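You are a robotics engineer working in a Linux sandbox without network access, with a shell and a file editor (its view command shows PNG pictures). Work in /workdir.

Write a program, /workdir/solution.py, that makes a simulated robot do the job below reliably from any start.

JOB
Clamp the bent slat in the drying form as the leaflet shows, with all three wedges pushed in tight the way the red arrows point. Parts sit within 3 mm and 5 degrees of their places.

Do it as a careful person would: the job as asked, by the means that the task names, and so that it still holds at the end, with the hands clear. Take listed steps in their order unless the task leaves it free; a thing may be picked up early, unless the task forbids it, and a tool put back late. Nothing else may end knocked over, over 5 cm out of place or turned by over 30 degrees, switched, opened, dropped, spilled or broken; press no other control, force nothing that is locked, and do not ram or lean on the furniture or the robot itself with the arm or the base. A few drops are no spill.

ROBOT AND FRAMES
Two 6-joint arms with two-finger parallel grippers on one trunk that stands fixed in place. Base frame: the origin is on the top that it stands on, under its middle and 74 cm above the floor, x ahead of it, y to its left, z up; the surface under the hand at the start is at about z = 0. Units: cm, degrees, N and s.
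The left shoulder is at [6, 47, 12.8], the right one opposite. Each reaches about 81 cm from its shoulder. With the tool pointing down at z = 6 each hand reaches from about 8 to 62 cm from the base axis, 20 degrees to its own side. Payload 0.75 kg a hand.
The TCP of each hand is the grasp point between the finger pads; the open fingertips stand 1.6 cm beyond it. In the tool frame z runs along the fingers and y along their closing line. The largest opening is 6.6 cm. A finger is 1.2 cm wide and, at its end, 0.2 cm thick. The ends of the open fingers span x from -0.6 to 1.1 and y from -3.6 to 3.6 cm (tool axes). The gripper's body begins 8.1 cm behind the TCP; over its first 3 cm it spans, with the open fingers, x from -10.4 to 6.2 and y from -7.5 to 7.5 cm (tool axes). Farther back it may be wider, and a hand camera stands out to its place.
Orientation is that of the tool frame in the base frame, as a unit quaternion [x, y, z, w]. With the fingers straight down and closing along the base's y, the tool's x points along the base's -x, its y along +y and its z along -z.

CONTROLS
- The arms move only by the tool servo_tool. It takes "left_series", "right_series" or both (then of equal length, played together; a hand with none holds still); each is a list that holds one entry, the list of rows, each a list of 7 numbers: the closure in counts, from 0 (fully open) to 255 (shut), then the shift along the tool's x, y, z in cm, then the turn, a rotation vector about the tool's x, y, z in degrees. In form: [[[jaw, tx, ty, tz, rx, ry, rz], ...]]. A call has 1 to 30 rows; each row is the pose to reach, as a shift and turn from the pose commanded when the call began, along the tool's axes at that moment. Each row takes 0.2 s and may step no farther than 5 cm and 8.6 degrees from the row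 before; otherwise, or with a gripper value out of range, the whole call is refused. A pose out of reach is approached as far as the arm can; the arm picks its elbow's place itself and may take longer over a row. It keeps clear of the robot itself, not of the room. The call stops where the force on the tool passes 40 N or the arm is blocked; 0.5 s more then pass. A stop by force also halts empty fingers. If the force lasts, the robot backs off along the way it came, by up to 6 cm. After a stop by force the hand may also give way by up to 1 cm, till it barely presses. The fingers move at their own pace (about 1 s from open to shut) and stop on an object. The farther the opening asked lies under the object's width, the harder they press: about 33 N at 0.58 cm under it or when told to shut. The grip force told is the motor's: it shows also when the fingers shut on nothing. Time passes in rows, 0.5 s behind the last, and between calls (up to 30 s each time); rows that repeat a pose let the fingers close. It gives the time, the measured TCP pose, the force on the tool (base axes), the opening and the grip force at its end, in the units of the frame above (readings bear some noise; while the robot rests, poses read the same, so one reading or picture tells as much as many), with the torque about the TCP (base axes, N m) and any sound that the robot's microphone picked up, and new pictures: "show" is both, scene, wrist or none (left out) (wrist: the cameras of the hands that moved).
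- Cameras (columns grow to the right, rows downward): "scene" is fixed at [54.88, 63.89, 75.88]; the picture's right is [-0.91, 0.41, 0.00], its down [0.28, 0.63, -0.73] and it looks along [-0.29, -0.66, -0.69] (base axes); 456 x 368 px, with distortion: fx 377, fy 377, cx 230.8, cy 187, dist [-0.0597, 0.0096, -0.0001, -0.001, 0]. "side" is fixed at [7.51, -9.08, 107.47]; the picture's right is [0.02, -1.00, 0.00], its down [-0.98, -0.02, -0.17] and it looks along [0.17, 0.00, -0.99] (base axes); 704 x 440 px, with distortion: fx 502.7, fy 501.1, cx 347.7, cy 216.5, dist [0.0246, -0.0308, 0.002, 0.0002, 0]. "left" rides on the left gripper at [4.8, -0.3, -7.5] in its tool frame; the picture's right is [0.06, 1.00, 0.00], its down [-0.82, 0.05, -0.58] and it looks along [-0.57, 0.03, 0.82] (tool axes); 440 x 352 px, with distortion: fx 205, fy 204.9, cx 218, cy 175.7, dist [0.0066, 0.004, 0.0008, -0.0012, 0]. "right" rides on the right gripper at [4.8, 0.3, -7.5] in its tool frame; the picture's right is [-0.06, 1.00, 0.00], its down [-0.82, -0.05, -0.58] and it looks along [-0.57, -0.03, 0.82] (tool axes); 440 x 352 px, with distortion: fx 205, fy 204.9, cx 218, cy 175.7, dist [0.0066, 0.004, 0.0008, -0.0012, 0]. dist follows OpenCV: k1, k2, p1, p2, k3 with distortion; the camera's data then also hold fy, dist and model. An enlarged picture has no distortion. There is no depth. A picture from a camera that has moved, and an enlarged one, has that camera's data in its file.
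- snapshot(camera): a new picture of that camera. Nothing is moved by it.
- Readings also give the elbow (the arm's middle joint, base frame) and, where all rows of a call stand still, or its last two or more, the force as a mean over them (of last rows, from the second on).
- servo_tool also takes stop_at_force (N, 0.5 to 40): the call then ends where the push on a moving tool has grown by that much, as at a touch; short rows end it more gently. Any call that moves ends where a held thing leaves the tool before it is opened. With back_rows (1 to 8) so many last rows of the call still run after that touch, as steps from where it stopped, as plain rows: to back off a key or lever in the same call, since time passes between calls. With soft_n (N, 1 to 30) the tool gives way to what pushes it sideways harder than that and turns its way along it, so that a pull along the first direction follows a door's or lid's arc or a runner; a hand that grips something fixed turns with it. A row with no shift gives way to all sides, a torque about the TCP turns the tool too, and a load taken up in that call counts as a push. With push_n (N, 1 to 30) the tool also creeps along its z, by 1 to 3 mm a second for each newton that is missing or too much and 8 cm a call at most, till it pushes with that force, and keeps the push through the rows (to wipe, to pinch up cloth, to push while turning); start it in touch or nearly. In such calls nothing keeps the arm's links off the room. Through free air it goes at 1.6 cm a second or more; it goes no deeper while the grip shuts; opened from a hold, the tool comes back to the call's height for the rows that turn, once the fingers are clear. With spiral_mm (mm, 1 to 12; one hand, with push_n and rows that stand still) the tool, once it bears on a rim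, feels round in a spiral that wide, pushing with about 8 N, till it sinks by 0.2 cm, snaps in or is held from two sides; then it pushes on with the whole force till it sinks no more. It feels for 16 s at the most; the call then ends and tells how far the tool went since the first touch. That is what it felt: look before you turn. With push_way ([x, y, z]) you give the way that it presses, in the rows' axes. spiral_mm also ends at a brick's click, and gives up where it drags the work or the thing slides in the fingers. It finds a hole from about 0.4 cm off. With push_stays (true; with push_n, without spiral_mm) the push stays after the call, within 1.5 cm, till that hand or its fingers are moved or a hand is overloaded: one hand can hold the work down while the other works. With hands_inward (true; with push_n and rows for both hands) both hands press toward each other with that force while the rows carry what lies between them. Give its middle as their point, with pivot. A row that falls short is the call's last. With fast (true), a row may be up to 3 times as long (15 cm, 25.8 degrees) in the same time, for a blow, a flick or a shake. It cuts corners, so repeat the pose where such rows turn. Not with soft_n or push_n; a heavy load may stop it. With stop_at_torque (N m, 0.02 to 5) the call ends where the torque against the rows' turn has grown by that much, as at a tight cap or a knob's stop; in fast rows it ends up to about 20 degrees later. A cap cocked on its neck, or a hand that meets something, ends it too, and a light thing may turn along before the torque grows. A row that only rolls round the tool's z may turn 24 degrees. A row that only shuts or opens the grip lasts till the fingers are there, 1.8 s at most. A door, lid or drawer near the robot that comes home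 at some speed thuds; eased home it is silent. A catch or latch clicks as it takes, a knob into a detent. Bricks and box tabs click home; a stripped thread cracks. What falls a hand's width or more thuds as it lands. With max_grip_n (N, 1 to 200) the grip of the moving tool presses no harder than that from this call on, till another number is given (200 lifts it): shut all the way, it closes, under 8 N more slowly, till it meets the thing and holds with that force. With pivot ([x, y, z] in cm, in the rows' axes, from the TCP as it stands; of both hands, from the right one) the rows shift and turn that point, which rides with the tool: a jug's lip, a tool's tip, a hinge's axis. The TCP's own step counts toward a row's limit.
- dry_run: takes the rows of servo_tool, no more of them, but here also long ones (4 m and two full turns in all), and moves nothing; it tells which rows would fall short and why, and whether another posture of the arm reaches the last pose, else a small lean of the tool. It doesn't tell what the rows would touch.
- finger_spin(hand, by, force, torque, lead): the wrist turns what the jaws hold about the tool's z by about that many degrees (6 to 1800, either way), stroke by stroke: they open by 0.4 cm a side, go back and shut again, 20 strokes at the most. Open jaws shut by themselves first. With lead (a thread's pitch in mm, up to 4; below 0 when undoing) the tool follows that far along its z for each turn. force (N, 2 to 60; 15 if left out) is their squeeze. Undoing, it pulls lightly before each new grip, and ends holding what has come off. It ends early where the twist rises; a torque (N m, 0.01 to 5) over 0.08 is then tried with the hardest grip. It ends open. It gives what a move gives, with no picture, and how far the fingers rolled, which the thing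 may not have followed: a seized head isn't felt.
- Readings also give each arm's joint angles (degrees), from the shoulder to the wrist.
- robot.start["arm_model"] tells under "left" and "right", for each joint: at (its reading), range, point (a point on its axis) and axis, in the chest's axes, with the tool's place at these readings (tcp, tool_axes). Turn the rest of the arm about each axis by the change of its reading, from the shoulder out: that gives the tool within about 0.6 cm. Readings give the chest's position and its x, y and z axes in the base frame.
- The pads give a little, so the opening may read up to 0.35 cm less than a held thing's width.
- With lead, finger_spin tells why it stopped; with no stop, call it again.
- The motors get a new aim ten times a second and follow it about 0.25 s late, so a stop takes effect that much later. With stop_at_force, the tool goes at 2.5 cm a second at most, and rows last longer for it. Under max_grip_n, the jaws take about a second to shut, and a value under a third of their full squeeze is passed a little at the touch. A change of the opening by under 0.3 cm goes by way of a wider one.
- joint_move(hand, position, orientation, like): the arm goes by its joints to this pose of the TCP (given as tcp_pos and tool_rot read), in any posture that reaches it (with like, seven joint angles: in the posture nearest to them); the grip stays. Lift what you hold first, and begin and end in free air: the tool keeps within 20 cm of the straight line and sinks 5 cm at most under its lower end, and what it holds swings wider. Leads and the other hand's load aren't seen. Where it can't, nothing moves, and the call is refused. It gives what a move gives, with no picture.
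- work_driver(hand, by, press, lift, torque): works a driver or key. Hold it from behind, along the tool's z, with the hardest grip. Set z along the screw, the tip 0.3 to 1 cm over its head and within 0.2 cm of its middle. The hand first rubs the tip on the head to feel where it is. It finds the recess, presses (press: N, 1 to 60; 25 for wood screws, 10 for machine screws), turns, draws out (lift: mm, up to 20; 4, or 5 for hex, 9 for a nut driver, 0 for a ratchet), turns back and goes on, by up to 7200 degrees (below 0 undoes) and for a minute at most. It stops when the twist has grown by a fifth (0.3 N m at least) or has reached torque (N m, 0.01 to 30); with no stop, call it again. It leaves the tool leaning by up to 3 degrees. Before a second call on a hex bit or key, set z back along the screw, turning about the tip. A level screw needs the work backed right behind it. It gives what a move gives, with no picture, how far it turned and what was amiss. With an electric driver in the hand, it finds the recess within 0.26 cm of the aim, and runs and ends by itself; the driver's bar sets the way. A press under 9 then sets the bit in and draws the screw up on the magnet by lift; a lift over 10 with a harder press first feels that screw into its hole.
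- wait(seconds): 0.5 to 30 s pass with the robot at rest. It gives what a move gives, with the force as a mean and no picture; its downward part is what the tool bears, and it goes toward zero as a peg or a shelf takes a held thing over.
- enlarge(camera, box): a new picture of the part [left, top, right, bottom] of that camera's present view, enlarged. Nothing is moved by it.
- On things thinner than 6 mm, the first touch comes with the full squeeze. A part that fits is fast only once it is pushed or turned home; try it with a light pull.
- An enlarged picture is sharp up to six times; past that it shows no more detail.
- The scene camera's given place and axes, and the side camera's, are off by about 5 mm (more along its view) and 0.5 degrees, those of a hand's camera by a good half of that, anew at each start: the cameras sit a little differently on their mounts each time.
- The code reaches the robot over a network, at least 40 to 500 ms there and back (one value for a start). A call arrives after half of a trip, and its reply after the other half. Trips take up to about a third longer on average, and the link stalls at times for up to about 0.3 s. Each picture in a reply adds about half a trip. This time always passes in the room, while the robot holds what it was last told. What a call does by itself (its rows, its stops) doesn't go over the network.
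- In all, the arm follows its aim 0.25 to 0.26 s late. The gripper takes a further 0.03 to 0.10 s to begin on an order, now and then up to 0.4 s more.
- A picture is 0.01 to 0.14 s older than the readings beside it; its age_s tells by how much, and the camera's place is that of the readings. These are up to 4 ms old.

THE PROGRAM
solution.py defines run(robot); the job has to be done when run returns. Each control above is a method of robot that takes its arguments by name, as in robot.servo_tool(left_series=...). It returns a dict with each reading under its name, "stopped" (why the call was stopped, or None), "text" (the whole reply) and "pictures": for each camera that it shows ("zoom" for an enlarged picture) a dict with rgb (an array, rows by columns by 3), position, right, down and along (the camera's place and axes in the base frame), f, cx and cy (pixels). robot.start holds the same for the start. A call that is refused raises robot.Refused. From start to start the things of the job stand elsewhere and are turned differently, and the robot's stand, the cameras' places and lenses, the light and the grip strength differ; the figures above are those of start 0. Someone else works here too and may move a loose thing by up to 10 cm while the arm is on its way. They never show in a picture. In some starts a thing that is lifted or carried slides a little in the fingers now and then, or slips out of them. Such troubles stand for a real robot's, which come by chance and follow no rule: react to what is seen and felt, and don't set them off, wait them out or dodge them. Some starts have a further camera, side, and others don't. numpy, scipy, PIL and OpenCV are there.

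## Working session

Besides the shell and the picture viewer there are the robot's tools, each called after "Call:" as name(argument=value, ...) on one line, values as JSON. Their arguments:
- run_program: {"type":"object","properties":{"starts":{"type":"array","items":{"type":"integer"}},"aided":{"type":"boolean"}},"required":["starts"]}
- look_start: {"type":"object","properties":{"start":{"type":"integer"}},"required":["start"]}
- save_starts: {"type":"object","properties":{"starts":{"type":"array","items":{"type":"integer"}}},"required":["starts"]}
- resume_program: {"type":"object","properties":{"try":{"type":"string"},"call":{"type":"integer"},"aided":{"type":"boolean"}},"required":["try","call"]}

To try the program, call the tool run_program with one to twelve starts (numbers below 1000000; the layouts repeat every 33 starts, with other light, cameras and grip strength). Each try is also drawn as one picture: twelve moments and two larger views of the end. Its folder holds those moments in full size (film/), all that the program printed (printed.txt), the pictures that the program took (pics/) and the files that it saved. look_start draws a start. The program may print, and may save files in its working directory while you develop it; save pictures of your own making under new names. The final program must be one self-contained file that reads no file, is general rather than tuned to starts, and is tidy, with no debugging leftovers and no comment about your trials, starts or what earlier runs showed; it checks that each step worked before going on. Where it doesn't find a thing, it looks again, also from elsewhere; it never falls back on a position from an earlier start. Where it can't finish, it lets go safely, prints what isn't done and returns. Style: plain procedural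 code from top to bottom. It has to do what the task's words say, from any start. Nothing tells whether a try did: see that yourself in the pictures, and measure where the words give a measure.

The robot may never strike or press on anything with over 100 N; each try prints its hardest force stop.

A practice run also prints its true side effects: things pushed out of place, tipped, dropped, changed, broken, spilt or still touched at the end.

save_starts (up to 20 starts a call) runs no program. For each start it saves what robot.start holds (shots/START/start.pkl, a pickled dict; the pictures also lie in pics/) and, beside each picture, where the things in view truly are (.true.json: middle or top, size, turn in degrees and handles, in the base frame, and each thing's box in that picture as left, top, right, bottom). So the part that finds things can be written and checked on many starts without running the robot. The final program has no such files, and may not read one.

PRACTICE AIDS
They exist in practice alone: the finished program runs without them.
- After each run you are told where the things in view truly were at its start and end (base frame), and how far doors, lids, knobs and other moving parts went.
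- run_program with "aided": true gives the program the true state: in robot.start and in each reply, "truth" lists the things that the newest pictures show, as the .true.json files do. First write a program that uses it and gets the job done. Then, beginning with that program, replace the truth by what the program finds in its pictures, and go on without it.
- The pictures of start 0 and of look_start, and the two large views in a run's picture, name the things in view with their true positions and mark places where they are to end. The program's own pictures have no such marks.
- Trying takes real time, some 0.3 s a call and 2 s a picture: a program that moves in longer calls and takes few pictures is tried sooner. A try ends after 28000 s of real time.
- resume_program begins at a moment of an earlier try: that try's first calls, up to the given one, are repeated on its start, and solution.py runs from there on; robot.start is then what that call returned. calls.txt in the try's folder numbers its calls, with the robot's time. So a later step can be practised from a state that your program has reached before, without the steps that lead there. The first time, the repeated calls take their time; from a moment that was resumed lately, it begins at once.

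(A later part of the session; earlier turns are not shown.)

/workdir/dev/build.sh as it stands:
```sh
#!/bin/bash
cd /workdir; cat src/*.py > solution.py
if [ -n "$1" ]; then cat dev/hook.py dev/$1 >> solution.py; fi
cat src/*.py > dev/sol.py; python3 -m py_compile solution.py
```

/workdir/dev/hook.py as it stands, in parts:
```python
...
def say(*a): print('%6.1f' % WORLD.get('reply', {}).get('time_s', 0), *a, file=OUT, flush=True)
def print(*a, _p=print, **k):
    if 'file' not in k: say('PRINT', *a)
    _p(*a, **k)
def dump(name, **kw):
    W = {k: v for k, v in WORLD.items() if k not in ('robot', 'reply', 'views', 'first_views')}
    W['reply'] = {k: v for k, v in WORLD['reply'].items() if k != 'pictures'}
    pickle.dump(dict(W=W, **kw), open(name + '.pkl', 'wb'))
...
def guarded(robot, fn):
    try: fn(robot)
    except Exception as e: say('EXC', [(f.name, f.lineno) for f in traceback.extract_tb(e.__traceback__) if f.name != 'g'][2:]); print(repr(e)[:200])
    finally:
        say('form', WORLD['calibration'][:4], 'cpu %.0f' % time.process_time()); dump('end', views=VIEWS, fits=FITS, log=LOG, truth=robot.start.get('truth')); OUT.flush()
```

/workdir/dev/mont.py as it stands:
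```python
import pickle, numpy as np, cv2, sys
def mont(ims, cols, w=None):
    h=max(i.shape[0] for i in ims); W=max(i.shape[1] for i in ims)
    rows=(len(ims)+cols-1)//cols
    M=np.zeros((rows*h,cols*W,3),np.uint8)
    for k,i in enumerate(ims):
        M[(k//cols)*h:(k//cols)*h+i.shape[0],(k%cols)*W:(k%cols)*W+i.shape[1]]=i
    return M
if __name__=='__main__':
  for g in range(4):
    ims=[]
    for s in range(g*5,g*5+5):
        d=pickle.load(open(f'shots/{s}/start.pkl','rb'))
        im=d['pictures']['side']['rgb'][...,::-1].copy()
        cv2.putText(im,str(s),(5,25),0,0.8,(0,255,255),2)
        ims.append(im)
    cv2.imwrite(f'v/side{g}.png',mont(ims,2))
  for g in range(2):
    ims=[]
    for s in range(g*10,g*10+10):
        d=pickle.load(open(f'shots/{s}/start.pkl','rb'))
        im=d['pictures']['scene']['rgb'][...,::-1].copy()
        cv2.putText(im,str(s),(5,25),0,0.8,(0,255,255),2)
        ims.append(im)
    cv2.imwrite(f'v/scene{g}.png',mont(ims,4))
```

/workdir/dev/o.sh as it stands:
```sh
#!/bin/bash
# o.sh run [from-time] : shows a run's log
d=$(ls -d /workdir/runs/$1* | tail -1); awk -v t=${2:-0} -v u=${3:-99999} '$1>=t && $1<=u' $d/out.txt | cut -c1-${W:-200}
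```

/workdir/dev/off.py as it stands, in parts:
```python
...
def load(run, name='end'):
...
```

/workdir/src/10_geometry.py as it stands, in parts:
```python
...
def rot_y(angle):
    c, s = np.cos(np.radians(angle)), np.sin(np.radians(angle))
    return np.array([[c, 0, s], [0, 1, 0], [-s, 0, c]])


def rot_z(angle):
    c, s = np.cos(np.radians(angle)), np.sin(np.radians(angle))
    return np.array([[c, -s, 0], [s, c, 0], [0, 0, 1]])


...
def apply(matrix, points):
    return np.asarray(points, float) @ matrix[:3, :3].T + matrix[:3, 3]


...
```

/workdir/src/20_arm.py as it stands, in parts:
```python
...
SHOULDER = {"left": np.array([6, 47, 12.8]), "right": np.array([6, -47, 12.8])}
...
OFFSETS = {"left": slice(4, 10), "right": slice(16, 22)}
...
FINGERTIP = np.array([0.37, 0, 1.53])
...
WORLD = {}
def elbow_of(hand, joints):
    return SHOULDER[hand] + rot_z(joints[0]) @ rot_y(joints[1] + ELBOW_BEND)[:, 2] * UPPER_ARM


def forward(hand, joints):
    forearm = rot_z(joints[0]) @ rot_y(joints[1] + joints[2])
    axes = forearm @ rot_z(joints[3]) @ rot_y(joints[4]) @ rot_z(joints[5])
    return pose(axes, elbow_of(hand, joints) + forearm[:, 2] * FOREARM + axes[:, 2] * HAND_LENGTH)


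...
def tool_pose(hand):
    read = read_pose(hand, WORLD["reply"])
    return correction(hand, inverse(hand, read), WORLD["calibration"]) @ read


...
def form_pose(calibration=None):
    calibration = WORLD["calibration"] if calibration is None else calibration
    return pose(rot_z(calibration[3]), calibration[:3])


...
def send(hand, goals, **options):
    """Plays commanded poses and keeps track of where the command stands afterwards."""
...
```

Call:
run_program(starts=[0,1,2,3,4,5,8,10], aided=true)

```text
start 0: the program ran to its end; ended at 548 s after 234 calls; force stops 0; side effects: none; picture: runs/020_start0/film.png
truly, at the start (base frame, cm): bent slat middle [18.2, 4.5, 2.6], turned 92.0 degrees; curved clamping block middle [41.2, 29.2, 1.5], turned 21.0 degrees; bench dog middle [45.4, -16.2, 3.8], turned 171.0 degrees; wedge middle [18.1, -33.1, 2.1], turned -138.0 degrees; bench dog middle [28.2, -32.7, 3.8], turned 45.0 degrees; wedge middle [42.7, -34.1, 2.1], turned 153.0 degrees; bench dog middle [47.3, -11.7, 3.8], turned 113.0 degrees; wedge middle [47.4, 3.3, 2.1], turned -85.0 degrees; dog stand middle [35.0, -25.0, 1.3], turned -90.0 degrees; leaflet middle [61.4, -4.6, 13.3], turned -88.0 degrees
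truly, at the end (base frame, cm): bent slat middle [36.5, -1.5, 5.4], turned -90.0 degrees; curved clamping block middle [34.1, -6.3, 4.3], turned -86.0 degrees; bench dog middle [45.4, -16.2, 3.8], turned 171.0 degrees; wedge middle [18.1, -33.1, 2.1], turned -138.0 degrees; bench dog middle [28.2, -32.7, 3.8], turned 45.0 degrees; wedge middle [42.7, -34.1, 2.1], turned 153.0 degrees; bench dog middle [47.3, -11.7, 3.8], turned 113.0 degrees; wedge middle [47.4, 3.3, 2.1], turned -85.0 degrees; dog stand middle [35.0, -25.0, 1.3], turned -90.0 degrees; leaflet middle [61.4, -4.6, 13.3], turned -88.0 degrees; wide splat middle [31.2, 64.7, 1.0], turned -1.0 degrees; narrow slat middle [22.5, 64.7, 1.0], turned 2.0 degrees; narrow slat middle [39.7, 64.7, 1.0], turned -3.0 degrees; round peg middle [47.0, 64.0, 2.3], turned -90.0 degrees; peg stand middle [47.0, 66.5, 0.9], turned -90.0 degrees; round peg middle [47.0, 69.0, 2.3], turned -90.0 degrees
trouble: the block isn't seen at its place
trouble: not found: dog, block
ValueError('min() iterable argument is empty')

start 1: the program ran to its end; ended at 1021 s after 597 calls; force stops 0; side effects: none; picture: runs/020_start1/film.png
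truly, at the start (base frame, cm): bent slat middle [30.4, 16.4, 2.6], turned -162.0 degrees; curved clamping block middle [32.4, 33.7, 1.5], turned -8.0 degrees; bench dog middle [48.5, -20.8, 1.2], turned -89.0 degrees; wedge middle [21.7, -38.4, 2.1], turned -46.0 degrees; bench dog middle [47.6, -30.3, 3.8], turned -77.0 degrees; wedge middle [21.1, -22.0, 2.1], turned -100.0 degrees; bench dog middle [47.5, -13.0, 3.8], turned -175.0 degrees; wedge middle [41.4, -45.1, 2.1], turned -72.0 degrees; dog stand middle [35.0, -35.0, 1.3], turned -90.0 degrees; leaflet middle [62.2, -12.7, 13.3], turned -90.0 degrees
truly, at the end (base frame, cm): bent slat middle [36.5, -11.3, 5.4], turned -90.0 degrees; curved clamping block middle [35.0, -11.6, 4.3], turned -90.0 degrees; bench dog middle [30.9, -22.4, 4.6], turned -30.0 degrees; wedge middle [31.4, -11.3, 4.9], turned -96.0 degrees; bench dog middle [31.1, -0.1, 4.6], turned -110.0 degrees; wedge middle [33.0, -21.8, 4.9], turned -78.0 degrees; bench dog middle [29.3, -11.2, 4.6], turned 148.0 degrees; wedge middle [33.1, -0.7, 4.9], turned -114.0 degrees; dog stand middle [35.0, -35.0, 1.3], turned -90.0 degrees; wide splat middle [31.2, 54.7, 1.0], turned -1.0 degrees; narrow slat middle [22.5, 54.7, 1.0], turned 2.0 degrees; narrow slat middle [39.7, 54.7, 1.0], turned -3.0 degrees; round peg middle [47.0, 54.0, 2.3], turned -90.0 degrees; peg stand middle [47.0, 56.5, 0.9], turned -90.0 degrees; round peg middle [47.0, 59.0, 2.3], turned -90.0 degrees
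the slat is clamped

start 2: the program ran to its end; ended at 1108 s after 710 calls; force stops 1, the hardest at 46 N; side effects: none; picture: runs/020_start2/film.png
truly, at the start (base frame, cm): bent slat middle [39.9, 10.2, 2.6], turned 135.0 degrees; curved clamping block middle [31.2, 32.0, 1.5], turned 178.0 degrees; bench dog middle [10.2, -31.5, 3.8], turned 96.0 degrees; wedge middle [21.2, -56.9, 2.1], turned -83.0 degrees; bench dog middle [49.2, -9.9, 1.2], turned -89.0 degrees; wedge middle [17.6, -8.2, 2.1], turned -9.0 degrees; bench dog middle [21.4, -18.9, 3.8], turned -94.0 degrees; wedge middle [30.9, -53.9, 2.1], turned 167.0 degrees; dog stand middle [35.0, -35.0, 1.3], turned -90.0 degrees; leaflet middle [62.7, -11.5, 13.3], turned -90.0 degrees
truly, at the end (base frame, cm): bent slat middle [36.5, -11.3, 5.4], turned -90.0 degrees; curved clamping block middle [35.0, -11.7, 4.3], turned -90.0 degrees; bench dog middle [29.3, -11.2, 4.6], turned 146.0 degrees; wedge middle [31.4, -11.3, 4.9], turned -95.0 degrees; bench dog middle [30.9, -22.4, 4.6], turned 125.0 degrees; wedge middle [33.1, -0.7, 4.9], turned -113.0 degrees; bench dog middle [31.1, 0.0, 4.6], turned 124.0 degrees; wedge middle [33.0, -21.8, 4.9], turned -77.0 degrees; dog stand middle [35.0, -35.0, 1.3], turned -90.0 degrees; wide splat middle [31.2, 54.7, 1.0], turned -1.0 degrees; narrow slat middle [22.5, 54.7, 1.0], turned 2.0 degrees; narrow slat middle [39.7, 54.7, 1.0], turned -3.0 degrees; peg stand middle [47.0, 56.5, 0.9], turned -90.0 degrees
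trouble: the dog isn't seen at its place
trouble: the fingers don't get round the dog
the slat is clamped

start 3: the program ran to its end; ended at 597 s after 220 calls; force stops 0; side effects: none; picture: runs/020_start3/film.png
truly, at the start (base frame, cm): bent slat middle [31.7, 23.7, 2.6], turned 173.0 degrees; curved clamping block middle [47.4, 42.5, 1.5], turned 28.0 degrees; bench dog middle [20.5, -20.8, 1.2], turned 106.0 degrees; wedge middle [22.0, -39.7, 2.1], turned -154.0 degrees; bench dog middle [8.1, -20.7, 3.8], turned -50.0 degrees; wedge middle [10.0, -6.6, 2.1], turned -133.0 degrees; bench dog middle [20.7, 6.5, 3.8], turned -157.0 degrees; wedge middle [31.2, -36.2, 2.1], turned -86.0 degrees; dog stand middle [35.0, -25.0, 1.3], turned -90.0 degrees; leaflet middle [56.3, -10.1, 13.3], turned -94.0 degrees
truly, at the end (base frame, cm): bent slat middle [36.5, -1.5, 5.4], turned -90.0 degrees; curved clamping block middle [32.0, -1.6, 4.3], turned -94.0 degrees; bench dog middle [20.5, -20.8, 1.2], turned 106.0 degrees; wedge middle [22.0, -39.7, 2.1], turned -154.0 degrees; bench dog middle [8.1, -20.7, 3.8], turned -50.0 degrees; wedge middle [10.0, -6.6, 2.1], turned -133.0 degrees; bench dog middle [20.7, 6.5, 3.8], turned -157.0 degrees; wedge middle [31.2, -36.2, 2.1], turned -86.0 degrees; leaflet middle [56.3, -10.1, 13.3], turned -94.0 degrees; dog stand middle [35.0, -25.0, 1.3], turned -90.0 degrees
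trouble: the block isn't seen at its place
trouble: not found: block
ValueError('min() iterable argument is empty')

start 4: the program ran to its end; ended at 862 s after 540 calls; force stops 0; side effects: none; picture: runs/020_start4/film.png
truly, at the start (base frame, cm): bent slat middle [23.2, 21.7, 2.6], turned -169.0 degrees; curved clamping block middle [33.6, 34.6, 1.5], turned 170.0 degrees; bench dog middle [35.7, -20.9, 3.8], turned -180.0 degrees; wedge middle [35.4, -33.8, 2.1], turned 148.0 degrees; bench dog middle [50.0, -28.5, 3.8], turned 148.0 degrees; wedge middle [45.7, -39.6, 2.1], turned -52.0 degrees; bench dog middle [15.6, -16.5, 3.8], turned -48.0 degrees; wedge middle [49.1, -11.3, 2.1], turned 86.0 degrees; dog stand middle [35.0, -25.0, 1.3], turned -90.0 degrees; leaflet middle [62.7, -1.2, 13.3], turned -90.0 degrees
truly, at the end (base frame, cm): bent slat middle [36.5, -1.4, 5.4], turned -90.0 degrees; curved clamping block middle [35.0, -1.5, 4.3], turned -90.0 degrees; bench dog middle [29.3, -1.2, 4.6], turned 55.0 degrees; wedge middle [31.4, -1.3, 4.9], turned -96.0 degrees; bench dog middle [30.9, -12.4, 4.6], turned 79.0 degrees; wedge middle [33.1, 9.3, 4.9], turned -114.0 degrees; bench dog middle [31.1, 10.0, 4.6], turned 67.0 degrees; wedge middle [33.0, -11.8, 4.9], turned -78.0 degrees; dog stand middle [35.0, -25.0, 1.3], turned -90.0 degrees; wide splat middle [31.2, 64.7, 1.0], turned -1.0 degrees; narrow slat middle [22.5, 64.7, 1.0], turned 2.0 degrees; narrow slat middle [39.7, 64.7, 1.0], turned -3.0 degrees; peg stand middle [47.0, 66.5, 0.9], turned -90.0 degrees
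the slat is clamped

start 5: the program ran to its end; ended at 526 s after 230 calls; force stops 0; side effects: none; picture: runs/020_start5/film.png
truly, at the start (base frame, cm): bent slat middle [29.0, 24.0, 2.6], turned 23.0 degrees; curved clamping block middle [43.9, 42.8, 1.5], turned 4.0 degrees; bench dog middle [52.6, -33.7, 3.8], turned 85.0 degrees; wedge middle [57.1, -25.4, 2.1], turned 26.0 degrees; bench dog middle [19.9, -3.1, 3.8], turned 6.0 degrees; wedge middle [24.7, -39.3, 2.1], turned 147.0 degrees; bench dog middle [31.5, -22.3, 3.4], turned 22.0 degrees; wedge middle [17.7, -21.4, 2.1], turned -31.0 degrees; dog stand middle [35.0, -25.0, 1.3], turned -90.0 degrees; leaflet middle [60.7, 7.8, 13.3], turned -90.0 degrees
truly, at the end (base frame, cm): bent slat middle [36.5, -1.4, 5.4], turned -90.0 degrees; curved clamping block middle [34.2, 4.0, 4.3], turned -95.0 degrees; bench dog middle [52.6, -33.7, 3.8], turned 85.0 degrees; wedge middle [57.1, -25.4, 2.1], turned 26.0 degrees; bench dog middle [19.9, -3.1, 3.8], turned 6.0 degrees; wedge middle [24.7, -39.3, 2.1], turned 147.0 degrees; bench dog middle [31.5, -22.3, 3.4], turned 22.0 degrees; wedge middle [17.7, -21.4, 2.1], turned -31.0 degrees; dog stand middle [35.0, -25.0, 1.3], turned -90.0 degrees; leaflet middle [60.7, 7.8, 13.3], turned -90.0 degrees; wide splat middle [31.2, 64.7, 1.0], turned -1.0 degrees; narrow slat middle [22.5, 64.7, 1.0], turned 2.0 degrees; narrow slat middle [39.7, 64.7, 1.0], turned -3.0 degrees; round peg middle [47.0, 64.0, 2.3], turned -90.0 degrees; peg stand middle [47.0, 66.5, 0.9], turned -90.0 degrees; round peg middle [47.0, 69.0, 2.3], turned -90.0 degrees
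trouble: the block isn't seen at its place
trouble: not found: block
ValueError('min() iterable argument is empty')

start 8: the program ran to its end; ended at 993 s after 533 calls; force stops 0; side effects: none; picture: runs/020_start8/film.png
truly, at the start (base frame, cm): bent slat middle [37.5, 19.6, 2.6], turned 11.0 degrees; curved clamping block middle [37.0, 35.1, 1.5], turned -19.0 degrees; bench dog middle [19.2, -24.9, 3.8], turned -172.0 degrees; wedge middle [46.8, -28.7, 2.1], turned -88.0 degrees; bench dog middle [21.3, 1.9, 3.8], turned 103.0 degrees; wedge middle [28.0, -32.0, 2.1], turned 32.0 degrees; bench dog middle [53.4, -36.4, 3.8], turned 121.0 degrees; wedge middle [23.8, -41.6, 2.1], turned -59.0 degrees; dog stand middle [35.0, -25.0, 1.3], turned -90.0 degrees; leaflet middle [62.7, -1.5, 13.3], turned -90.0 degrees
truly, at the end (base frame, cm): bent slat middle [36.5, -1.4, 5.4], turned -90.0 degrees; curved clamping block middle [35.0, -1.7, 4.3], turned -90.0 degrees; bench dog middle [29.3, -1.2, 4.6], turned -144.0 degrees; wedge middle [33.1, 9.3, 4.9], turned -113.0 degrees; bench dog middle [31.1, 10.0, 4.6], turned 128.0 degrees; wedge middle [33.0, -11.8, 4.9], turned -77.0 degrees; bench dog middle [30.9, -12.4, 4.6], turned 78.0 degrees; wedge middle [31.4, -1.3, 4.9], turned -95.0 degrees; dog stand middle [35.0, -25.0, 1.3], turned -90.0 degrees; wide splat middle [31.2, 64.7, 1.0], turned -1.0 degrees; narrow slat middle [22.5, 64.7, 1.0], turned 2.0 degrees; narrow slat middle [39.7, 64.7, 1.0], turned -3.0 degrees; round peg middle [47.0, 64.0, 2.3], turned -90.0 degrees; peg stand middle [47.0, 66.5, 0.9], turned -90.0 degrees
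the slat is clamped

start 10: the program ran to its end; ended at 831 s after 459 calls; force stops 0; side effects: none; picture: runs/020_start10/film.png
truly, at the start (base frame, cm): bent slat middle [28.0, 13.2, 2.6], turned -171.0 degrees; curved clamping block middle [29.0, 33.1, 1.5], turned 1.0 degrees; bench dog middle [46.1, -11.1, 3.8], turned 33.0 degrees; wedge middle [40.2, -47.2, 2.1], turned 51.0 degrees; bench dog middle [19.7, -18.2, 3.8], turned -38.0 degrees; wedge middle [10.9, -31.6, 2.1], turned 12.0 degrees; bench dog middle [9.3, -17.6, 3.8], turned -58.0 degrees; wedge middle [20.8, -35.5, 2.1], turned 33.0 degrees; dog stand middle [35.0, -35.0, 1.3], turned -90.0 degrees; leaflet middle [60.8, -13.2, 13.3], turned -92.0 degrees
truly, at the end (base frame, cm): bent slat middle [36.5, -11.5, 5.4], turned -90.0 degrees; curved clamping block middle [35.0, -11.7, 4.3], turned -90.0 degrees; bench dog middle [30.9, -22.4, 4.6], turned 13.0 degrees; wedge middle [33.0, -21.8, 4.9], turned -77.0 degrees; bench dog middle [29.3, -11.3, 4.6], turned 124.0 degrees; wedge middle [33.1, -0.7, 4.9], turned -113.0 degrees; bench dog middle [31.1, -0.1, 4.6], turned 34.0 degrees; wedge middle [31.4, -11.3, 4.9], turned -95.0 degrees; dog stand middle [35.0, -35.0, 1.3], turned -90.0 degrees; wide splat middle [31.2, 54.7, 1.0], turned -1.0 degrees; narrow slat middle [22.5, 54.7, 1.0], turned 2.0 degrees; narrow slat middle [39.7, 54.7, 1.0], turned -3.0 degrees; round peg middle [47.0, 54.0, 2.3], turned -90.0 degrees; peg stand middle [47.0, 56.5, 0.9], turned -90.0 degrees
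the slat is clamped
```

```bash
cd /workdir && for n in 0 3 5; do echo == $n; W=165 dev/o.sh 020_start$n | sed -n '/STEP block/,$p' | head -17 | cut -c1-165; done; echo == 2; W=165 dev/o.sh 020_start2 | grep -B14 -A12 -m1 "PRINT trouble"
```

```text
== 0
 188.8 STEP block None
 188.8   plan block [42.12 27.04  1.2 ] cost 0.6 left 7 True cpu 1.0
 188.8  PICK block left [41.45 26.8   2.2 ] yaw 20.2 tilt 13.6 -> [30.17 -1.16  5.08] yaw -90.7 tilt 14.0
 198.2    lies block True v[26] share 0.93 n 92 change [-0.09 -0.29  0.01 -0.01  0.02  0.29]
 202.5    lies block True v[27] share 0.93 n 95 change [ 0.    0.06 -0.05  0.04  0.03 -0.06]
 209.7  pick block True opening 1.92
 223.2    in hand v[28] share 1.00 n 33 change [-0.02 -0.05  0.13 -1.87 -1.03 -0.14] opening 1.92
 223.2    form v[28] share 0.97 n 31 [ 0.11  0.03  0.   -0.    0.01 -0.07]
 230.2  let go left [-4.59  0.    4.28] yaw -0.2 tilt 0.2 F [-0.4, -0.2, -0.1]
 242.9    form v[29] share 0.85 n 208 [-0.05 -0.02 -0.01 -0.14  0.13  0.  ]
 242.9    lies block True v[29] share 0.92 n 163 change [-0.08  0.15 -0.07 -0.08 -0.38 -0.06]
 242.9  ERROR block None [-3.08  0.15 -0.04  0.17 -0.37 -0.24]
 242.9  push block left [28.43 -1.37  5.13] yaw -173.8 tilt 28.9 length 3.08
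 268.1  PUSHED block from 0.00 to 3.38 went 2.012
 268.1   creep 0.20>-0.03 0.20>0.00 0.20>0.01
 272.6    form v[30] share 0.91 n 210 [-0.04 -0.01 -0.04 -0.06  0.04  0.08]
 272.6    lies block False v[30] share 0.44 n 82 change [0. 0. 0. 0. 0. 0.]
== 3
 191.4 STEP block None
 191.4   plan block [47.81 40.87  1.36] cost 0.5 left 7 True cpu 1.3
 191.4  PICK block left [47.17 40.52  2.36] yaw 28.1 tilt 13.8 -> [29.68 -0.86  5.13] yaw -90.2 tilt 14.0
 200.9    lies block True v[26] share 0.98 n 102 change [-0.05 -0.1  -0.09 -0.02  0.05  0.04]
 205.4    lies block True v[27] share 0.95 n 99 change [-0.01  0.1  -0.06  0.02  0.03 -0.02]
 213.0  pick block True opening 1.9
 227.7    in hand v[28] share 1.00 n 37 change [-0.04 -0.01  0.08 -0.42 -0.28 -0.42] opening 1.9
 227.7    form v[28] share 0.95 n 42 [ 0.07 -0.01  0.05  0.03  0.01  0.03]
 236.9  let go left [-4.53 -0.1   4.81] yaw -0.1 tilt 0.8 F [0.7, -1.1, 0.7]
 248.1    form v[29] share 0.89 n 271 [-0.03  0.03  0.01  0.07 -0.01  0.06]
 248.1    lies block False v[29] share 0.47 n 97 change [ 0.  0.  0.  0.  0. -0.]
 260.1    form v[30] share 0.80 n 159 [ 0.1   0.02 -0.01  0.04  0.04  0.  ]
 260.1    lies block True v[30] share 0.85 n 135 change [-0.13 -0.23  0.02 -0.05  0.02 -3.61]
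 260.1 PRINT trouble: the block isn't seen at its place
 278.4   search block [31, 32] ['[44.39 -2.13  4.14] yaw -14.0 tilt 0.1 t0.17'] cpu 4.0
 289.6   search block [31, 32, 33] [] cpu 3.8
 339.3   search stand [34, 35, 36, 37] ['[ 32.39 -25.1    1.18] yaw 179.8 tilt 0.3 t0.41'] cpu 4.0
== 5
 197.1 STEP block None
 197.1   plan block [42.89 41.02  1.65] cost 0.6 left 14 True cpu 1.2
 197.1  PICK block left [42.89 41.01  2.82] yaw -175.7 tilt 13.6 -> [29.29 -1.53  5.41] yaw 90.1 tilt 14.0
 203.9    lies block True v[28] share 0.93 n 99 change [ 0.12 -0.11 -0.01 -0.12  0.1  -0.02]
 207.8    lies block True v[29] share 0.95 n 99 change [ 0.04 -0.08 -0.05 -0.15  0.09  0.09]
 214.9  pick block True opening 1.96
 224.8    in hand v[30] share 1.00 n 64 change [-0.21  0.07  0.08  0.4  -0.54 -0.29] opening 1.96
 224.8    form v[30] share 1.00 n 27 [ 0.23  0.08  0.01  0.02 -0.01  0.04]
 229.4  let go left [-4.45  0.17  4.13] yaw -0.2 tilt 0.1 F [-1.4, 1.0, 3.5]
 239.8    form v[31] share 0.96 n 279 [ 0.06  0.05 -0.07  0.13 -0.12  0.08]
 239.8    lies block True v[31] share 0.91 n 180 change [-0.15  0.27 -0.    0.11 -0.59 -0.49]
 239.8  ERROR block None [-2.99  0.44 -0.12 -0.   -0.6  -0.67]
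 239.8  push block left [27.64 -0.75  5.2 ] yaw -173.0 tilt 28.9 length 2.99
 261.9  PUSHED block from 0.00 to 3.29 went 2.075
 261.9   creep 0.20>0.04 0.20>0.01 0.20>-0.02 0.20>-0.00
 266.4    form v[32] share 0.90 n 207 [ 0.04  0.09 -0.08  0.13  0.01  0.06]
 266.4    lies block False v[32] share 0.49 n 100 change [ 0.  0.  0.  0.  0. -0.]
== 2
 465.1    lies dog True v[67] share 0.63 n 50 change [ 0.1  -0.01 -0.06  1.19  0.26  0.04]
 470.3  pick dog True opening 2.26
 481.6    in hand v[69] share 0.77 n 47 change [-0.01  0.01 -0.04  0.03  0.48  0.41] opening 2.26
 481.6    form v[68] share 0.79 n 60 [ 0.16 -0.36  0.05 -0.18  0.01  0.04]
 484.2    in hand v[71] share 0.75 n 45 change [0.   0.03 0.07 0.47 0.92 0.09] opening 2.26
 484.2    form v[70] share 0.61 n 50 [ 0.34 -0.53 -0.24 -0.32  0.17  0.33]
 489.8     settle right left 0.22 [0.06 0.01 0.39] in 0.0 s
 491.4     settle right left 0.61 [0.36 0.01 0.87] in 0.0 s
 493.1     settle right left 0.58 [0.46 0.03 0.58] in 0.0 s
 493.1  let go right [ -3.07 -11.41   5.67] yaw -0.2 tilt 0.6 F [-1.8, -4.9, 24.5]
 507.0    form v[72] share 0.94 n 168 [ 0.11  0.01  0.11  0.14 -0.01 -0.23]
 507.0    lies dog True v[73] share 1.00 n 24 change [ 0.58 -0.23 -0.02  0.13  0.31  0.  ]
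 514.4    form v[74] share 0.97 n 98 [ 0.07 -0.    0.08  0.05 -0.09 -0.21]
 514.4    lies dog True v[75] share 0.91 n 51 change [-0.01 -0.1   0.29  0.03 -0.38 -0.35]
 514.4 PRINT trouble: the dog isn't seen at its place
 525.0   search dog [76, 77] ['[ 31.97 -22.65   6.56] yaw -43.2 tilt 0.1 t0.42'] cpu 2.2
 525.0 STEP slat None
 530.6    form v[78] share 0.90 n 136 [ 0.11 -0.08  0.01 -0.01  0.04 -0.04]
 530.6    lies slat True v[78] share 0.88 n 107 change [-0.05 -0.12  0.1   0.02 -0.16  0.03]
 530.6  ERROR slat None [-0.07  0.09  0.13  0.11  0.12 -0.3 ]
 530.6 STEP block None
 533.6    form v[79] share 0.99 n 185 [ 0.08 -0.06 -0.03 -0.05  0.01 -0.08]
 533.6    lies block True v[79] share 0.95 n 142 change [ 0.01  0.01 -0.02 -0.05 -0.18 -0.08]
 533.6  ERROR block None [-0.14 -0.14 -0.06 -0.13 -0.29  0.21]
 533.6 STEP dog 0
 538.6    form v[80] share 0.97 n 162 [ 0.23 -0.21 -0.04 -0.18 -0.11 -0.13]
 538.6    lies dog True v[81] share 1.00 n 59 change [ 0.02 -0.09 -0.02  0.24  0.26  0.42]
```

View /workdir/runs/020_start0/film.png

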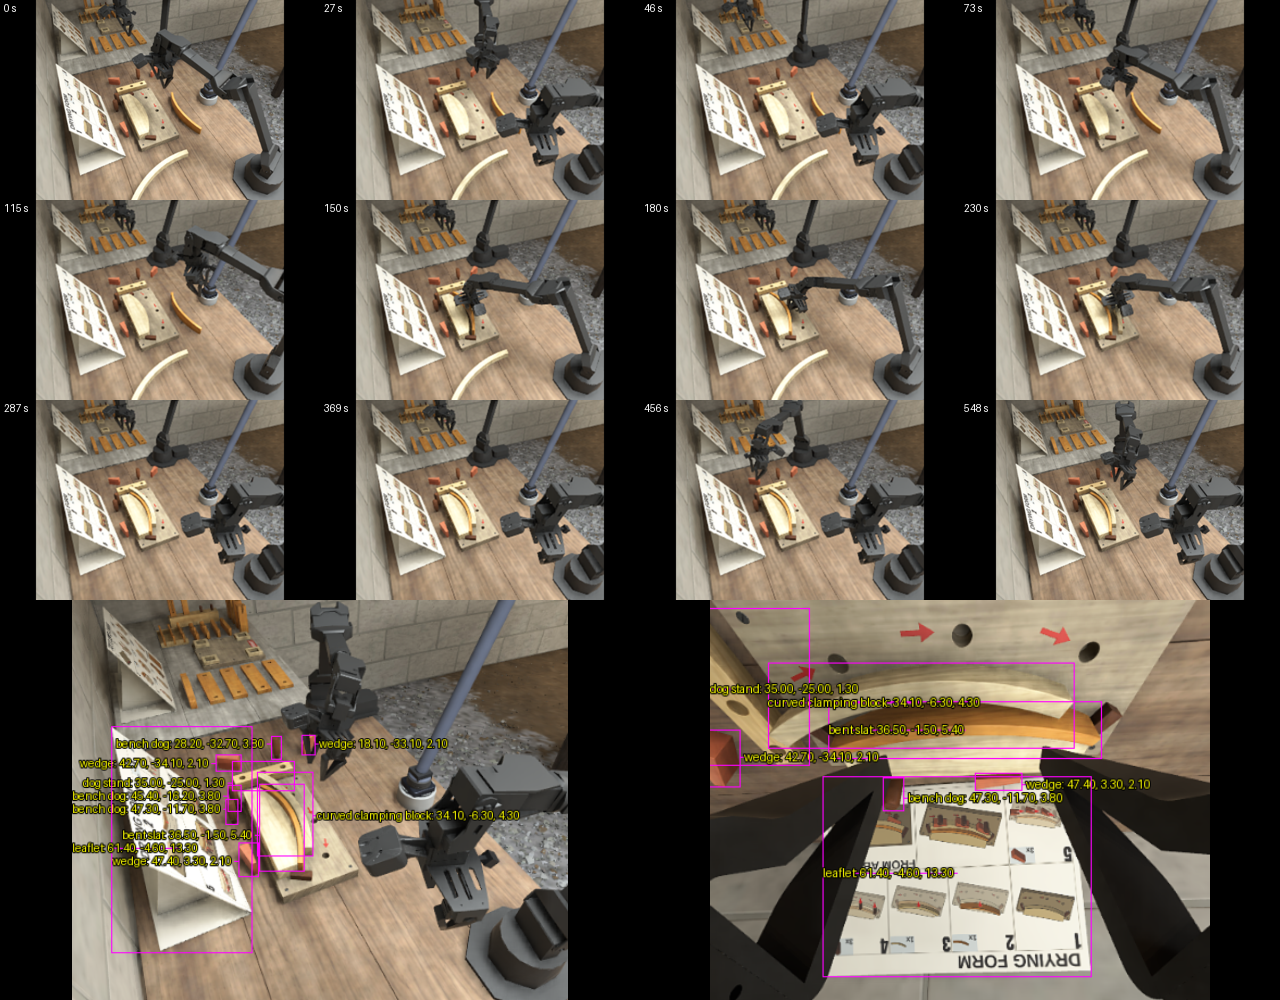

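```bash
cd /workdir && cat > dev/sends.py <<'E'
import sys; sys.path.insert(0,'/workdir/dev')
from off import *
# sends.py run t0 t1 : fingertip (form frame) and joints per call
d=pickle.load(open(f'/workdir/runs/{sys.argv[1]}/end.pkl','rb')); WORLD.update(d['W']); F=inv(form_pose())
for e in d['log']:
    if float(sys.argv[2])<=e['t']<=float(sys.argv[3]):
        h=e['hand']; o=WORLD['calibration'][OFFSETS[h]]
        print('%.1f'%e['t'],h[0],'read',apply(F@forward(h,e['read']+o),FINGERTIP),'cmd',apply(F@forward(h,e['cmd']+o),FINGERTIP),'lag',e['cmd']-e['read'],'dq',e['read']-e['before'][1])
E
python3 dev/sends.py 020_start0 250 268; echo; python3 dev/sends.py 020_start3 224 238
```

```text
250.2 l read [-6.7  -0.08  7.05] cmd [-6.71 -0.26  7.44] lag [-0.16 -0.23 -0.23  0.31  0.03 -0.4 ] dq [-0.02  0.34 -0.09  0.28 -0.07 -0.46]
251.3 l read [-6.8   0.19  6.6 ] cmd [-6.76  0.03  7.03] lag [-0.09 -0.22 -0.39  0.16  0.27 -0.2 ] dq [-0.03  0.13  0.56  0.09 -0.07 -0.09]
253.1 l read [-6.74 -0.03  3.89] cmd [-6.6  -0.17  4.27] lag [ 0.03 -0.38  0.11  0.51 -0.44 -0.35] dq [-0.02  2.65  1.27  1.75 -3.44 -2.88]
254.6 l read [-6.3  -0.02  3.79] cmd [-5.95 -0.13  4.28] lag [ 0.36 -0.32 -0.3  -0.09 -0.12  0.67] dq [ 0.5   0.11  0.16  0.28 -0.83  0.34]
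256.4 l read [-5.39  0.3   3.62] cmd [-4.99 -0.03  4.4 ] lag [ 0.32 -0.35 -0.78 -0.14  0.03  0.46] dq [ 1.19  0.48 -0.66 -0.84  0.35  2.05]
258.0 l read [-4.82  0.11  3.78] cmd [-4.28 -0.27  4.6 ] lag [ 0.44 -0.36 -0.74  0.01 -0.36  0.12] dq [ 0.66  0.38 -0.97 -0.64  0.04  1.27]
259.5 l read [-4.07  0.08  3.8 ] cmd [-3.45 -0.27  4.63] lag [ 0.55 -0.41 -0.62  0.03 -0.6   0.21] dq [ 0.81  0.46 -0.81 -0.34 -0.05  0.7 ]
261.2 l read [-4.09 -0.36  3.71] cmd [-2.66 -0.24  4.64] lag [ 1.36 -0.53 -0.51  0.55 -0.5  -0.02] dq [ 0.1   0.51 -0.76 -0.96 -0.37  1.47]
262.4 l read [-4.12 -0.51  3.76] cmd [-2.45 -0.24  4.64] lag [ 1.6  -0.34 -0.82  0.48 -0.    0.25] dq [-0.01 -0.05  0.07 -0.06 -0.49  0.05]
263.6 l read [-4.12 -0.53  3.75] cmd [-2.25 -0.24  4.64] lag [ 1.88 -0.27 -0.97  0.19 -0.11  0.58] dq [-0.06  0.08 -0.1   0.16  0.12 -0.01]
264.7 l read [-4.11 -0.54  3.67] cmd [-2.04 -0.24  4.64] lag [ 2.03 -0.19 -1.25  0.26  0.07  0.4 ] dq [ 0.07  0.06  0.03 -0.21 -0.17  0.51]
266.1 l read [-4.03  0.54  3.33] cmd [-3.52  0.43  5.25] lag [ 0.34 -1.85 -0.32  0.23  0.45 -0.15] dq [-0.02 -0.77  2.11  2.08  0.07 -3.25]

227.7 l read [-4.59  0.21  8.74] cmd [-4.72 -0.11  9.27] lag [-0.19 -0.22 -0.54 -0.27  0.11  0.38] dq [ -47.68   15.67  -34.51  -19.15   15.65 -280.71]
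229.8 l read [-4.66  0.18  8.43] cmd [-4.8  -0.23  9.03] lag [-0.24 -0.36 -0.38 -0.27 -0.24  0.19] dq [-0.01  0.34  0.   -0.21 -0.06  1.07]
231.9 l read [-4.59 -0.04  4.81] cmd [-4.77 -0.36  5.32] lag [-0.24 -0.73  0.48 -0.35 -0.98  0.16] dq [-0.06  2.47  3.   -0.36 -5.55  0.74]
233.0 l read [-4.72  0.02  4.3 ] cmd [-4.75 -0.36  6.22] lag [-0.14 -2.09  0.18 -0.31 -0.36  0.14] dq [-0.09 -0.03  1.12 -0.13 -1.36 -0.05]
234.2 l read [-4.88  0.16  4.29] cmd [-4.5  -0.46  7.03] lag [ 0.02 -2.39 -0.82  0.04  0.    0.15] dq [ 0.03 -0.05  0.03 -0.26  0.56  0.03]
235.2 l read [-4.7   0.13  4.79] cmd [-4.28 -0.54  7.51] lag [ 0.07 -2.27 -0.94 -0.07 -0.07  0.09] dq [ 0.02 -0.43 -0.21  0.41  0.14  0.03]
236.9 l read [-4.54 -0.02  4.57] cmd [-4.43 -0.33  5.26] lag [ 0.03 -0.53 -0.25 -0.31 -0.29  0.05] dq [ 0.09  0.02  0.59 -0.17 -1.43  0.29]
```

```bash
cd /workdir && awk '$2>241 && $2<252' runs/020_start0/calls.txt | tr '\n' ';'; cat > dev/t_replay.py <<'E'
RUN, T0, T1, NAME = '020_start0', 243, 268.5, 'curved'
def job(robot):
    d = pickle.load(open(f'/workdir/runs/{RUN}/end.pkl', 'rb'))
    WORLD.update(d['W']); WORLD.update(robot=robot, reply=robot.start, held={})
    for e in d['log']:
        if T0 <= e['t'] <= T1:
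            hand = e['hand']; arm = WORLD['arms'][hand]; arm['command'] = forward(hand, e['before'][0]); arm['jaw'] = 0
            r = send(hand, [forward(hand, q) for q in e['path']], show='both')
            say('tip', apply(inv(form_pose()) @ tool_pose(hand), FINGERTIP), r[hand + '_contact_force'], [(t['centre'], t['yaw'], t['tilt']) for t in r['truth'] if NAME in t['name']])
def run(robot): guarded(robot, job)
E
dev/build.sh t_replay.py
```

```text
107 242.9 s servo_tool;108 243.2 s snapshot;109 246.4 s servo_tool;110 249.2 s servo_tool;111 250.2 s servo_tool;112 251.3 s servo_tool;
```

Call:
resume_program(try="020_start0", call=108, aided=true)

```text
start 0: the program ran to its end; ended at 268 s after 15 calls; force stops 0; side effects: none; picture: runs/021_start0/film.png
truly, at the start (base frame, cm): bent slat middle [18.2, 4.5, 2.6], turned 92.0 degrees; curved clamping block middle [41.2, 29.2, 1.5], turned 21.0 degrees; bench dog middle [45.4, -16.2, 3.8], turned 171.0 degrees; wedge middle [18.1, -33.1, 2.1], turned -138.0 degrees; bench dog middle [28.2, -32.7, 3.8], turned 45.0 degrees; wedge middle [42.7, -34.1, 2.1], turned 153.0 degrees; bench dog middle [47.3, -11.7, 3.8], turned 113.0 degrees; wedge middle [47.4, 3.3, 2.1], turned -85.0 degrees; dog stand middle [35.0, -25.0, 1.3], turned -90.0 degrees; leaflet middle [61.4, -4.6, 13.3], turned -88.0 degrees
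truly, at the end (base frame, cm): bent slat middle [36.5, -1.5, 5.4], turned -90.0 degrees; curved clamping block middle [34.1, -6.5, 4.3], turned -86.0 degrees; bench dog middle [45.4, -16.2, 3.8], turned 171.0 degrees; wedge middle [18.1, -33.1, 2.1], turned -138.0 degrees; bench dog middle [28.2, -32.7, 3.8], turned 45.0 degrees; wedge middle [42.7, -34.1, 2.1], turned 153.0 degrees; bench dog middle [47.3, -11.7, 3.8], turned 113.0 degrees; wedge middle [47.4, 3.3, 2.1], turned -85.0 degrees; dog stand middle [35.0, -25.0, 1.3], turned -90.0 degrees; leaflet middle [61.4, -4.6, 13.3], turned -88.0 degrees
```

```bash
cd /workdir && dev/o.sh 021_start0
```

```text
 242.1     send left {'show': 'both'} moved [-0.16 -0.02  0.04] F [2.8, -5.6, 1.7]  []
 242.1 tip [-9.22  5.15 17.26] [2.8, -5.6, 1.7] [([32.0, -1.4, 4.3], -90.0, 0)]
 245.1     send left {'show': 'both'} moved [  2.18  -4.9  -10.09] F [-1.4, 4.9, 0.5]  []
 245.1 tip [-6.81 -0.02  7.24] [-1.4, 4.9, 0.5] [([31.5, -6.3, 4.3], -90.0, 0)]
 246.4     send left {'show': 'both'} moved [ 0.04  0.14 -0.5 ] F [-0.7, 3.4, -0.1]  []
 246.4 tip [-6.76  0.14  6.74] [-0.7, 3.4, -0.1] [([31.5, -6.3, 4.3], -90.0, 0)]
 247.6     send left {'show': 'both'} moved [ 0.03  0.06 -0.16] F [0.2, 0.4, 0.8]  []
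 247.6 tip [-6.73  0.2   6.57] [0.2, 0.4, 0.8] [([31.5, -6.3, 4.3], -90.0, 0)]
 249.7     send left {'show': 'both'} moved [ 0.06 -0.18 -2.72] F [0.5, 0.2, 1.8]  []
 249.7 tip [-6.67  0.02  3.86] [0.5, 0.2, 1.8] [([31.5, -6.3, 4.3], -90.0, 0)]
 251.5     send left {'show': 'both'} moved [ 0.4   0.11 -0.2 ] F [-1.6, 2.6, 0.6]  []
 251.5 tip [-6.27  0.13  3.65] [-1.6, 2.6, 0.6] [([31.6, -6.3, 4.3], -90.0, 0)]
 253.5     send left {'show': 'both'} moved [0.91 0.16 0.  ] F [-2.8, 5.1, 0.6]  []
 253.5 tip [-5.37  0.31  3.65] [-2.8, 5.1, 0.6] [([32.2, -6.4, 4.3], -93.0, 0)]
 255.3     send left {'show': 'both'} moved [ 0.53 -0.26  0.15] F [-3.5, 4.9, 0.8]  []
 255.3 tip [-4.84  0.04  3.81] [-3.5, 4.9, 0.8] [([33.0, -6.5, 4.3], -90.0, 0)]
 257.1     send left {'show': 'both'} moved [ 0.75 -0.11  0.1 ] F [-3.9, 2.9, 0.8]  []
 257.1 tip [-4.09 -0.07  3.92] [-3.9, 2.9, 0.8] [([34.1, -6.5, 4.3], -86.0, 0)]
 259.0     send left {'show': 'both'} moved [ 0.   -0.25 -0.13] F [-5.1, 3.2, 1.7]  []
 259.0 tip [-4.09 -0.33  3.79] [-5.1, 3.2, 1.7] [([34.1, -6.5, 4.3], -86.0, 0)]
 260.4     send left {'show': 'both'} moved [-0.01 -0.12 -0.06] F [-6.8, 5.0, 1.3]  []
 260.4 tip [-4.11 -0.45  3.73] [-6.8, 5.0, 1.3] [([34.1, -6.5, 4.3], -86.0, 0)]
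 261.9     send left {'show': 'both'} moved [ 0.01 -0.03 -0.06] F [-6.5, 4.5, 0.4]  []
 261.9 tip [-4.1  -0.48  3.66] [-6.5, 4.5, 0.4] [([34.1, -6.5, 4.3], -86.0, 0)]
 263.3     send left {'show': 'both'} moved [-0.02 -0.09  0.  ] F [-7.1, 3.7, 0.8]  []
 263.3 tip [-4.12 -0.57  3.66] [-7.1, 3.7, 0.8] [([34.1, -6.5, 4.3], -86.0, 0)]
 264.9     send left {'show': 'both'} moved [ 0.1   1.12 -0.32] F [1.9, -4.7, -1.4]  []
 264.9 tip [-4.01  0.58  3.35] [1.9, -4.7, -1.4] [([34.1, -6.4, 4.3], -86.0, 0)]
 267.2     send left {'show': 'both'} moved [-0.25 -0.18  6.46] F [0.3, -1.0, -3.0]  []
 267.2 tip [-4.26  0.4   9.81] [0.3, -1.0, -3.0] [([34.1, -6.5, 4.3], -86.0, 0)]
 267.2 form [34.86 -1.94 -0.16 -0.66] cpu 2
```

```bash
cd /workdir
cat > dev/lag.py <<'E'
import sys; sys.path.insert(0,'/workdir/dev')
from off import *
import glob
def feats(hand,q):
    # gravity lever features per joint
    sh=SHOULDER[hand]; el=elbow_of(hand,q); T=forward(hand,q); wr=apply(T,[0,0,-20]); out=rot_z(q[0])[:,0]
    fore=rot_z(q[0])@rot_y(q[1]+q[2]); axes=[np.array([0,0,1.]),rot_z(q[0])[:,1],rot_z(q[0])[:,1],fore[:,2],(fore@rot_z(q[3]))[:,1],T[:3,2]]
    pts=[sh,sh,el,wr,wr,wr]; masses=[((sh+el)/2,0.8,1),((el+wr)/2,0.8,2),(wr,0.4,2),(apply(T,[0,0,-11]),0.8,5)]
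    return np.array([sum(m*np.cross(c-p,[0,0,-1])@a for c,m,k in masses if k>=j) for j,(a,p) in enumerate(zip(axes,pts))])/100
if __name__=='__main__':
  rows=[]
  for run in sorted(glob.glob('/workdir/runs/019_*')+glob.glob('/workdir/runs/020_*')):
    d=pickle.load(open(run+'/end.pkl','rb'))
    for e in d['log']:
        if e['ok']:
            P=np.vstack([e['before'][0],e['path']]); dq=e['read']-e['before'][1]
            s=np.zeros(6)
            for j in range(6):
                back=P[-1,j]-P[::-1,j]; k=np.argmax(abs(back)>0.02); 
                mono=np.sign(back[k]); ext=(back*mono); stop=np.argmax(np.r_[np.diff(ext)<-0.02,True])
                if mono and dq[j]*mono>0.25 and (stop>=len(P)-1 or ext[stop]>3): s[j]=mono
            rows.append(dict(run=run[-10:],hand=e['hand'],lag=e['cmd']-e['read'],s=s,g=feats(e['hand'],e['read']),dq=dq,z=forward(e['hand'],e['read'])[2,3],held=e['held'],n=len(P),last=P[-1]-P[-2]))
  pickle.dump(rows,open('/workdir/dev/lag.pkl','wb'))
  for j in range(6):
    print('joint',j)
    for run in sorted({r['run'] for r in rows}):
      line=''
      for hand in ('left','right'):
        R=[r for r in rows if r['run']==run and r['hand']==hand and r['s'][j] and r['z']>7]
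        if len(R)<20 or j not in (0,1,2,4) or run[-1] not in '1369': continue
        g=np.array([r['g'][j] for r in R]); s=np.array([r['s'][j] for r in R]); y=np.array([r['lag'][j] for r in R])
        A=np.c_[np.ones(len(g)),g-g.mean(),s,s*(abs(g)-abs(g).mean())]; x=np.linalg.lstsq(A,y,rcond=1e-3)[0]
        line+=' %s n%d g%.2f±%.2f %s rms %.2f'%(hand[0],len(R),g.mean(),g.std(),x,np.std(y-A@x))
      if line: print(' ',run[-6:],line)
E
python3 dev/lag.py
```

```text
joint 0
  start6  l n48 g0.00±0.00 [-0.01  0.    0.12  0.  ] rms 0.10 r n73 g0.00±0.00 [-0.    0.    0.18  0.  ] rms 0.11
  start9  l n61 g0.00±0.00 [0.06 0.   0.17 0.  ] rms 0.12 r n82 g0.00±0.00 [0.03 0.   0.16 0.  ] rms 0.13
  start1  l n20 g0.00±0.00 [-0.01  0.    0.25  0.  ] rms 0.15 r n98 g0.00±0.00 [-0.1   0.    0.18  0.  ] rms 0.14
  start3  l n36 g0.00±0.00 [-0.03  0.    0.1   0.  ] rms 0.15 r n43 g0.00±0.00 [-0.06  0.    0.15  0.  ] rms 0.16
joint 1
  start6  l n47 g0.81±0.17 [-1.   -1.34  0.75  0.75] rms 0.15 r n102 g0.79±0.19 [-0.97 -1.24  0.78  0.78] rms 0.13
  start9  l n64 g0.82±0.17 [-0.99 -1.33  0.8   0.68] rms 0.18 r n96 g0.75±0.21 [-0.87 -1.26  0.73  0.66] rms 0.18
  start1  l n20 g0.76±0.28 [-0.92 -1.34  0.65  0.35] rms 0.18 r n132 g0.68±0.20 [-0.95 -1.21  0.64  0.68] rms 0.15
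  start3  l n39 g0.76±0.22 [-0.92 -1.2   0.77  0.74] rms 0.16 r n38 g0.59±0.21 [-0.77 -1.56  0.61  0.65] rms 0.18
joint 2
  start6  l n51 g0.47±0.02 [-0.42 -0.97  0.36  1.03] rms 0.20 r n97 g0.47±0.02 [-0.48 -0.75  0.34 -0.17] rms 0.21
  start9  l n66 g0.48±0.02 [-0.58 -0.1   0.41  2.14] rms 0.29 r n102 g0.47±0.02 [-0.51 -1.27  0.41  2.17] rms 0.27
  start1  r n133 g0.46±0.03 [-0.48  0.25  0.5   0.07] rms 0.26
  start3  l n33 g0.47±0.02 [-0.59  0.82  0.4  -3.91] rms 0.30 r n36 g0.48±0.01 [-0.44 -3.69  0.36 -4.  ] rms 0.31
joint 3
joint 4
  start6  l n53 g0.01±0.01 [-0.13 -7.42  0.17 -3.59] rms 0.19 r n101 g0.01±0.01 [-0.   -1.9   0.23  0.03] rms 0.22
  start9  l n69 g0.01±0.01 [ 0.01 -6.    0.15  0.36] rms 0.23 r n98 g0.01±0.01 [ 0.03 -1.9   0.17  3.77] rms 0.25
  start1  l n22 g0.01±0.02 [-0.03 -2.17  0.3   2.53] rms 0.22 r n126 g0.01±0.01 [ 0.11 -0.57  0.23  0.98] rms 0.27
  start3  l n36 g0.01±0.01 [ 0.09  1.74  0.23 -1.28] rms 0.19 r n25 g0.00±0.01 [-0.05  3.02  0.2   6.78] rms 0.16
joint 5
```

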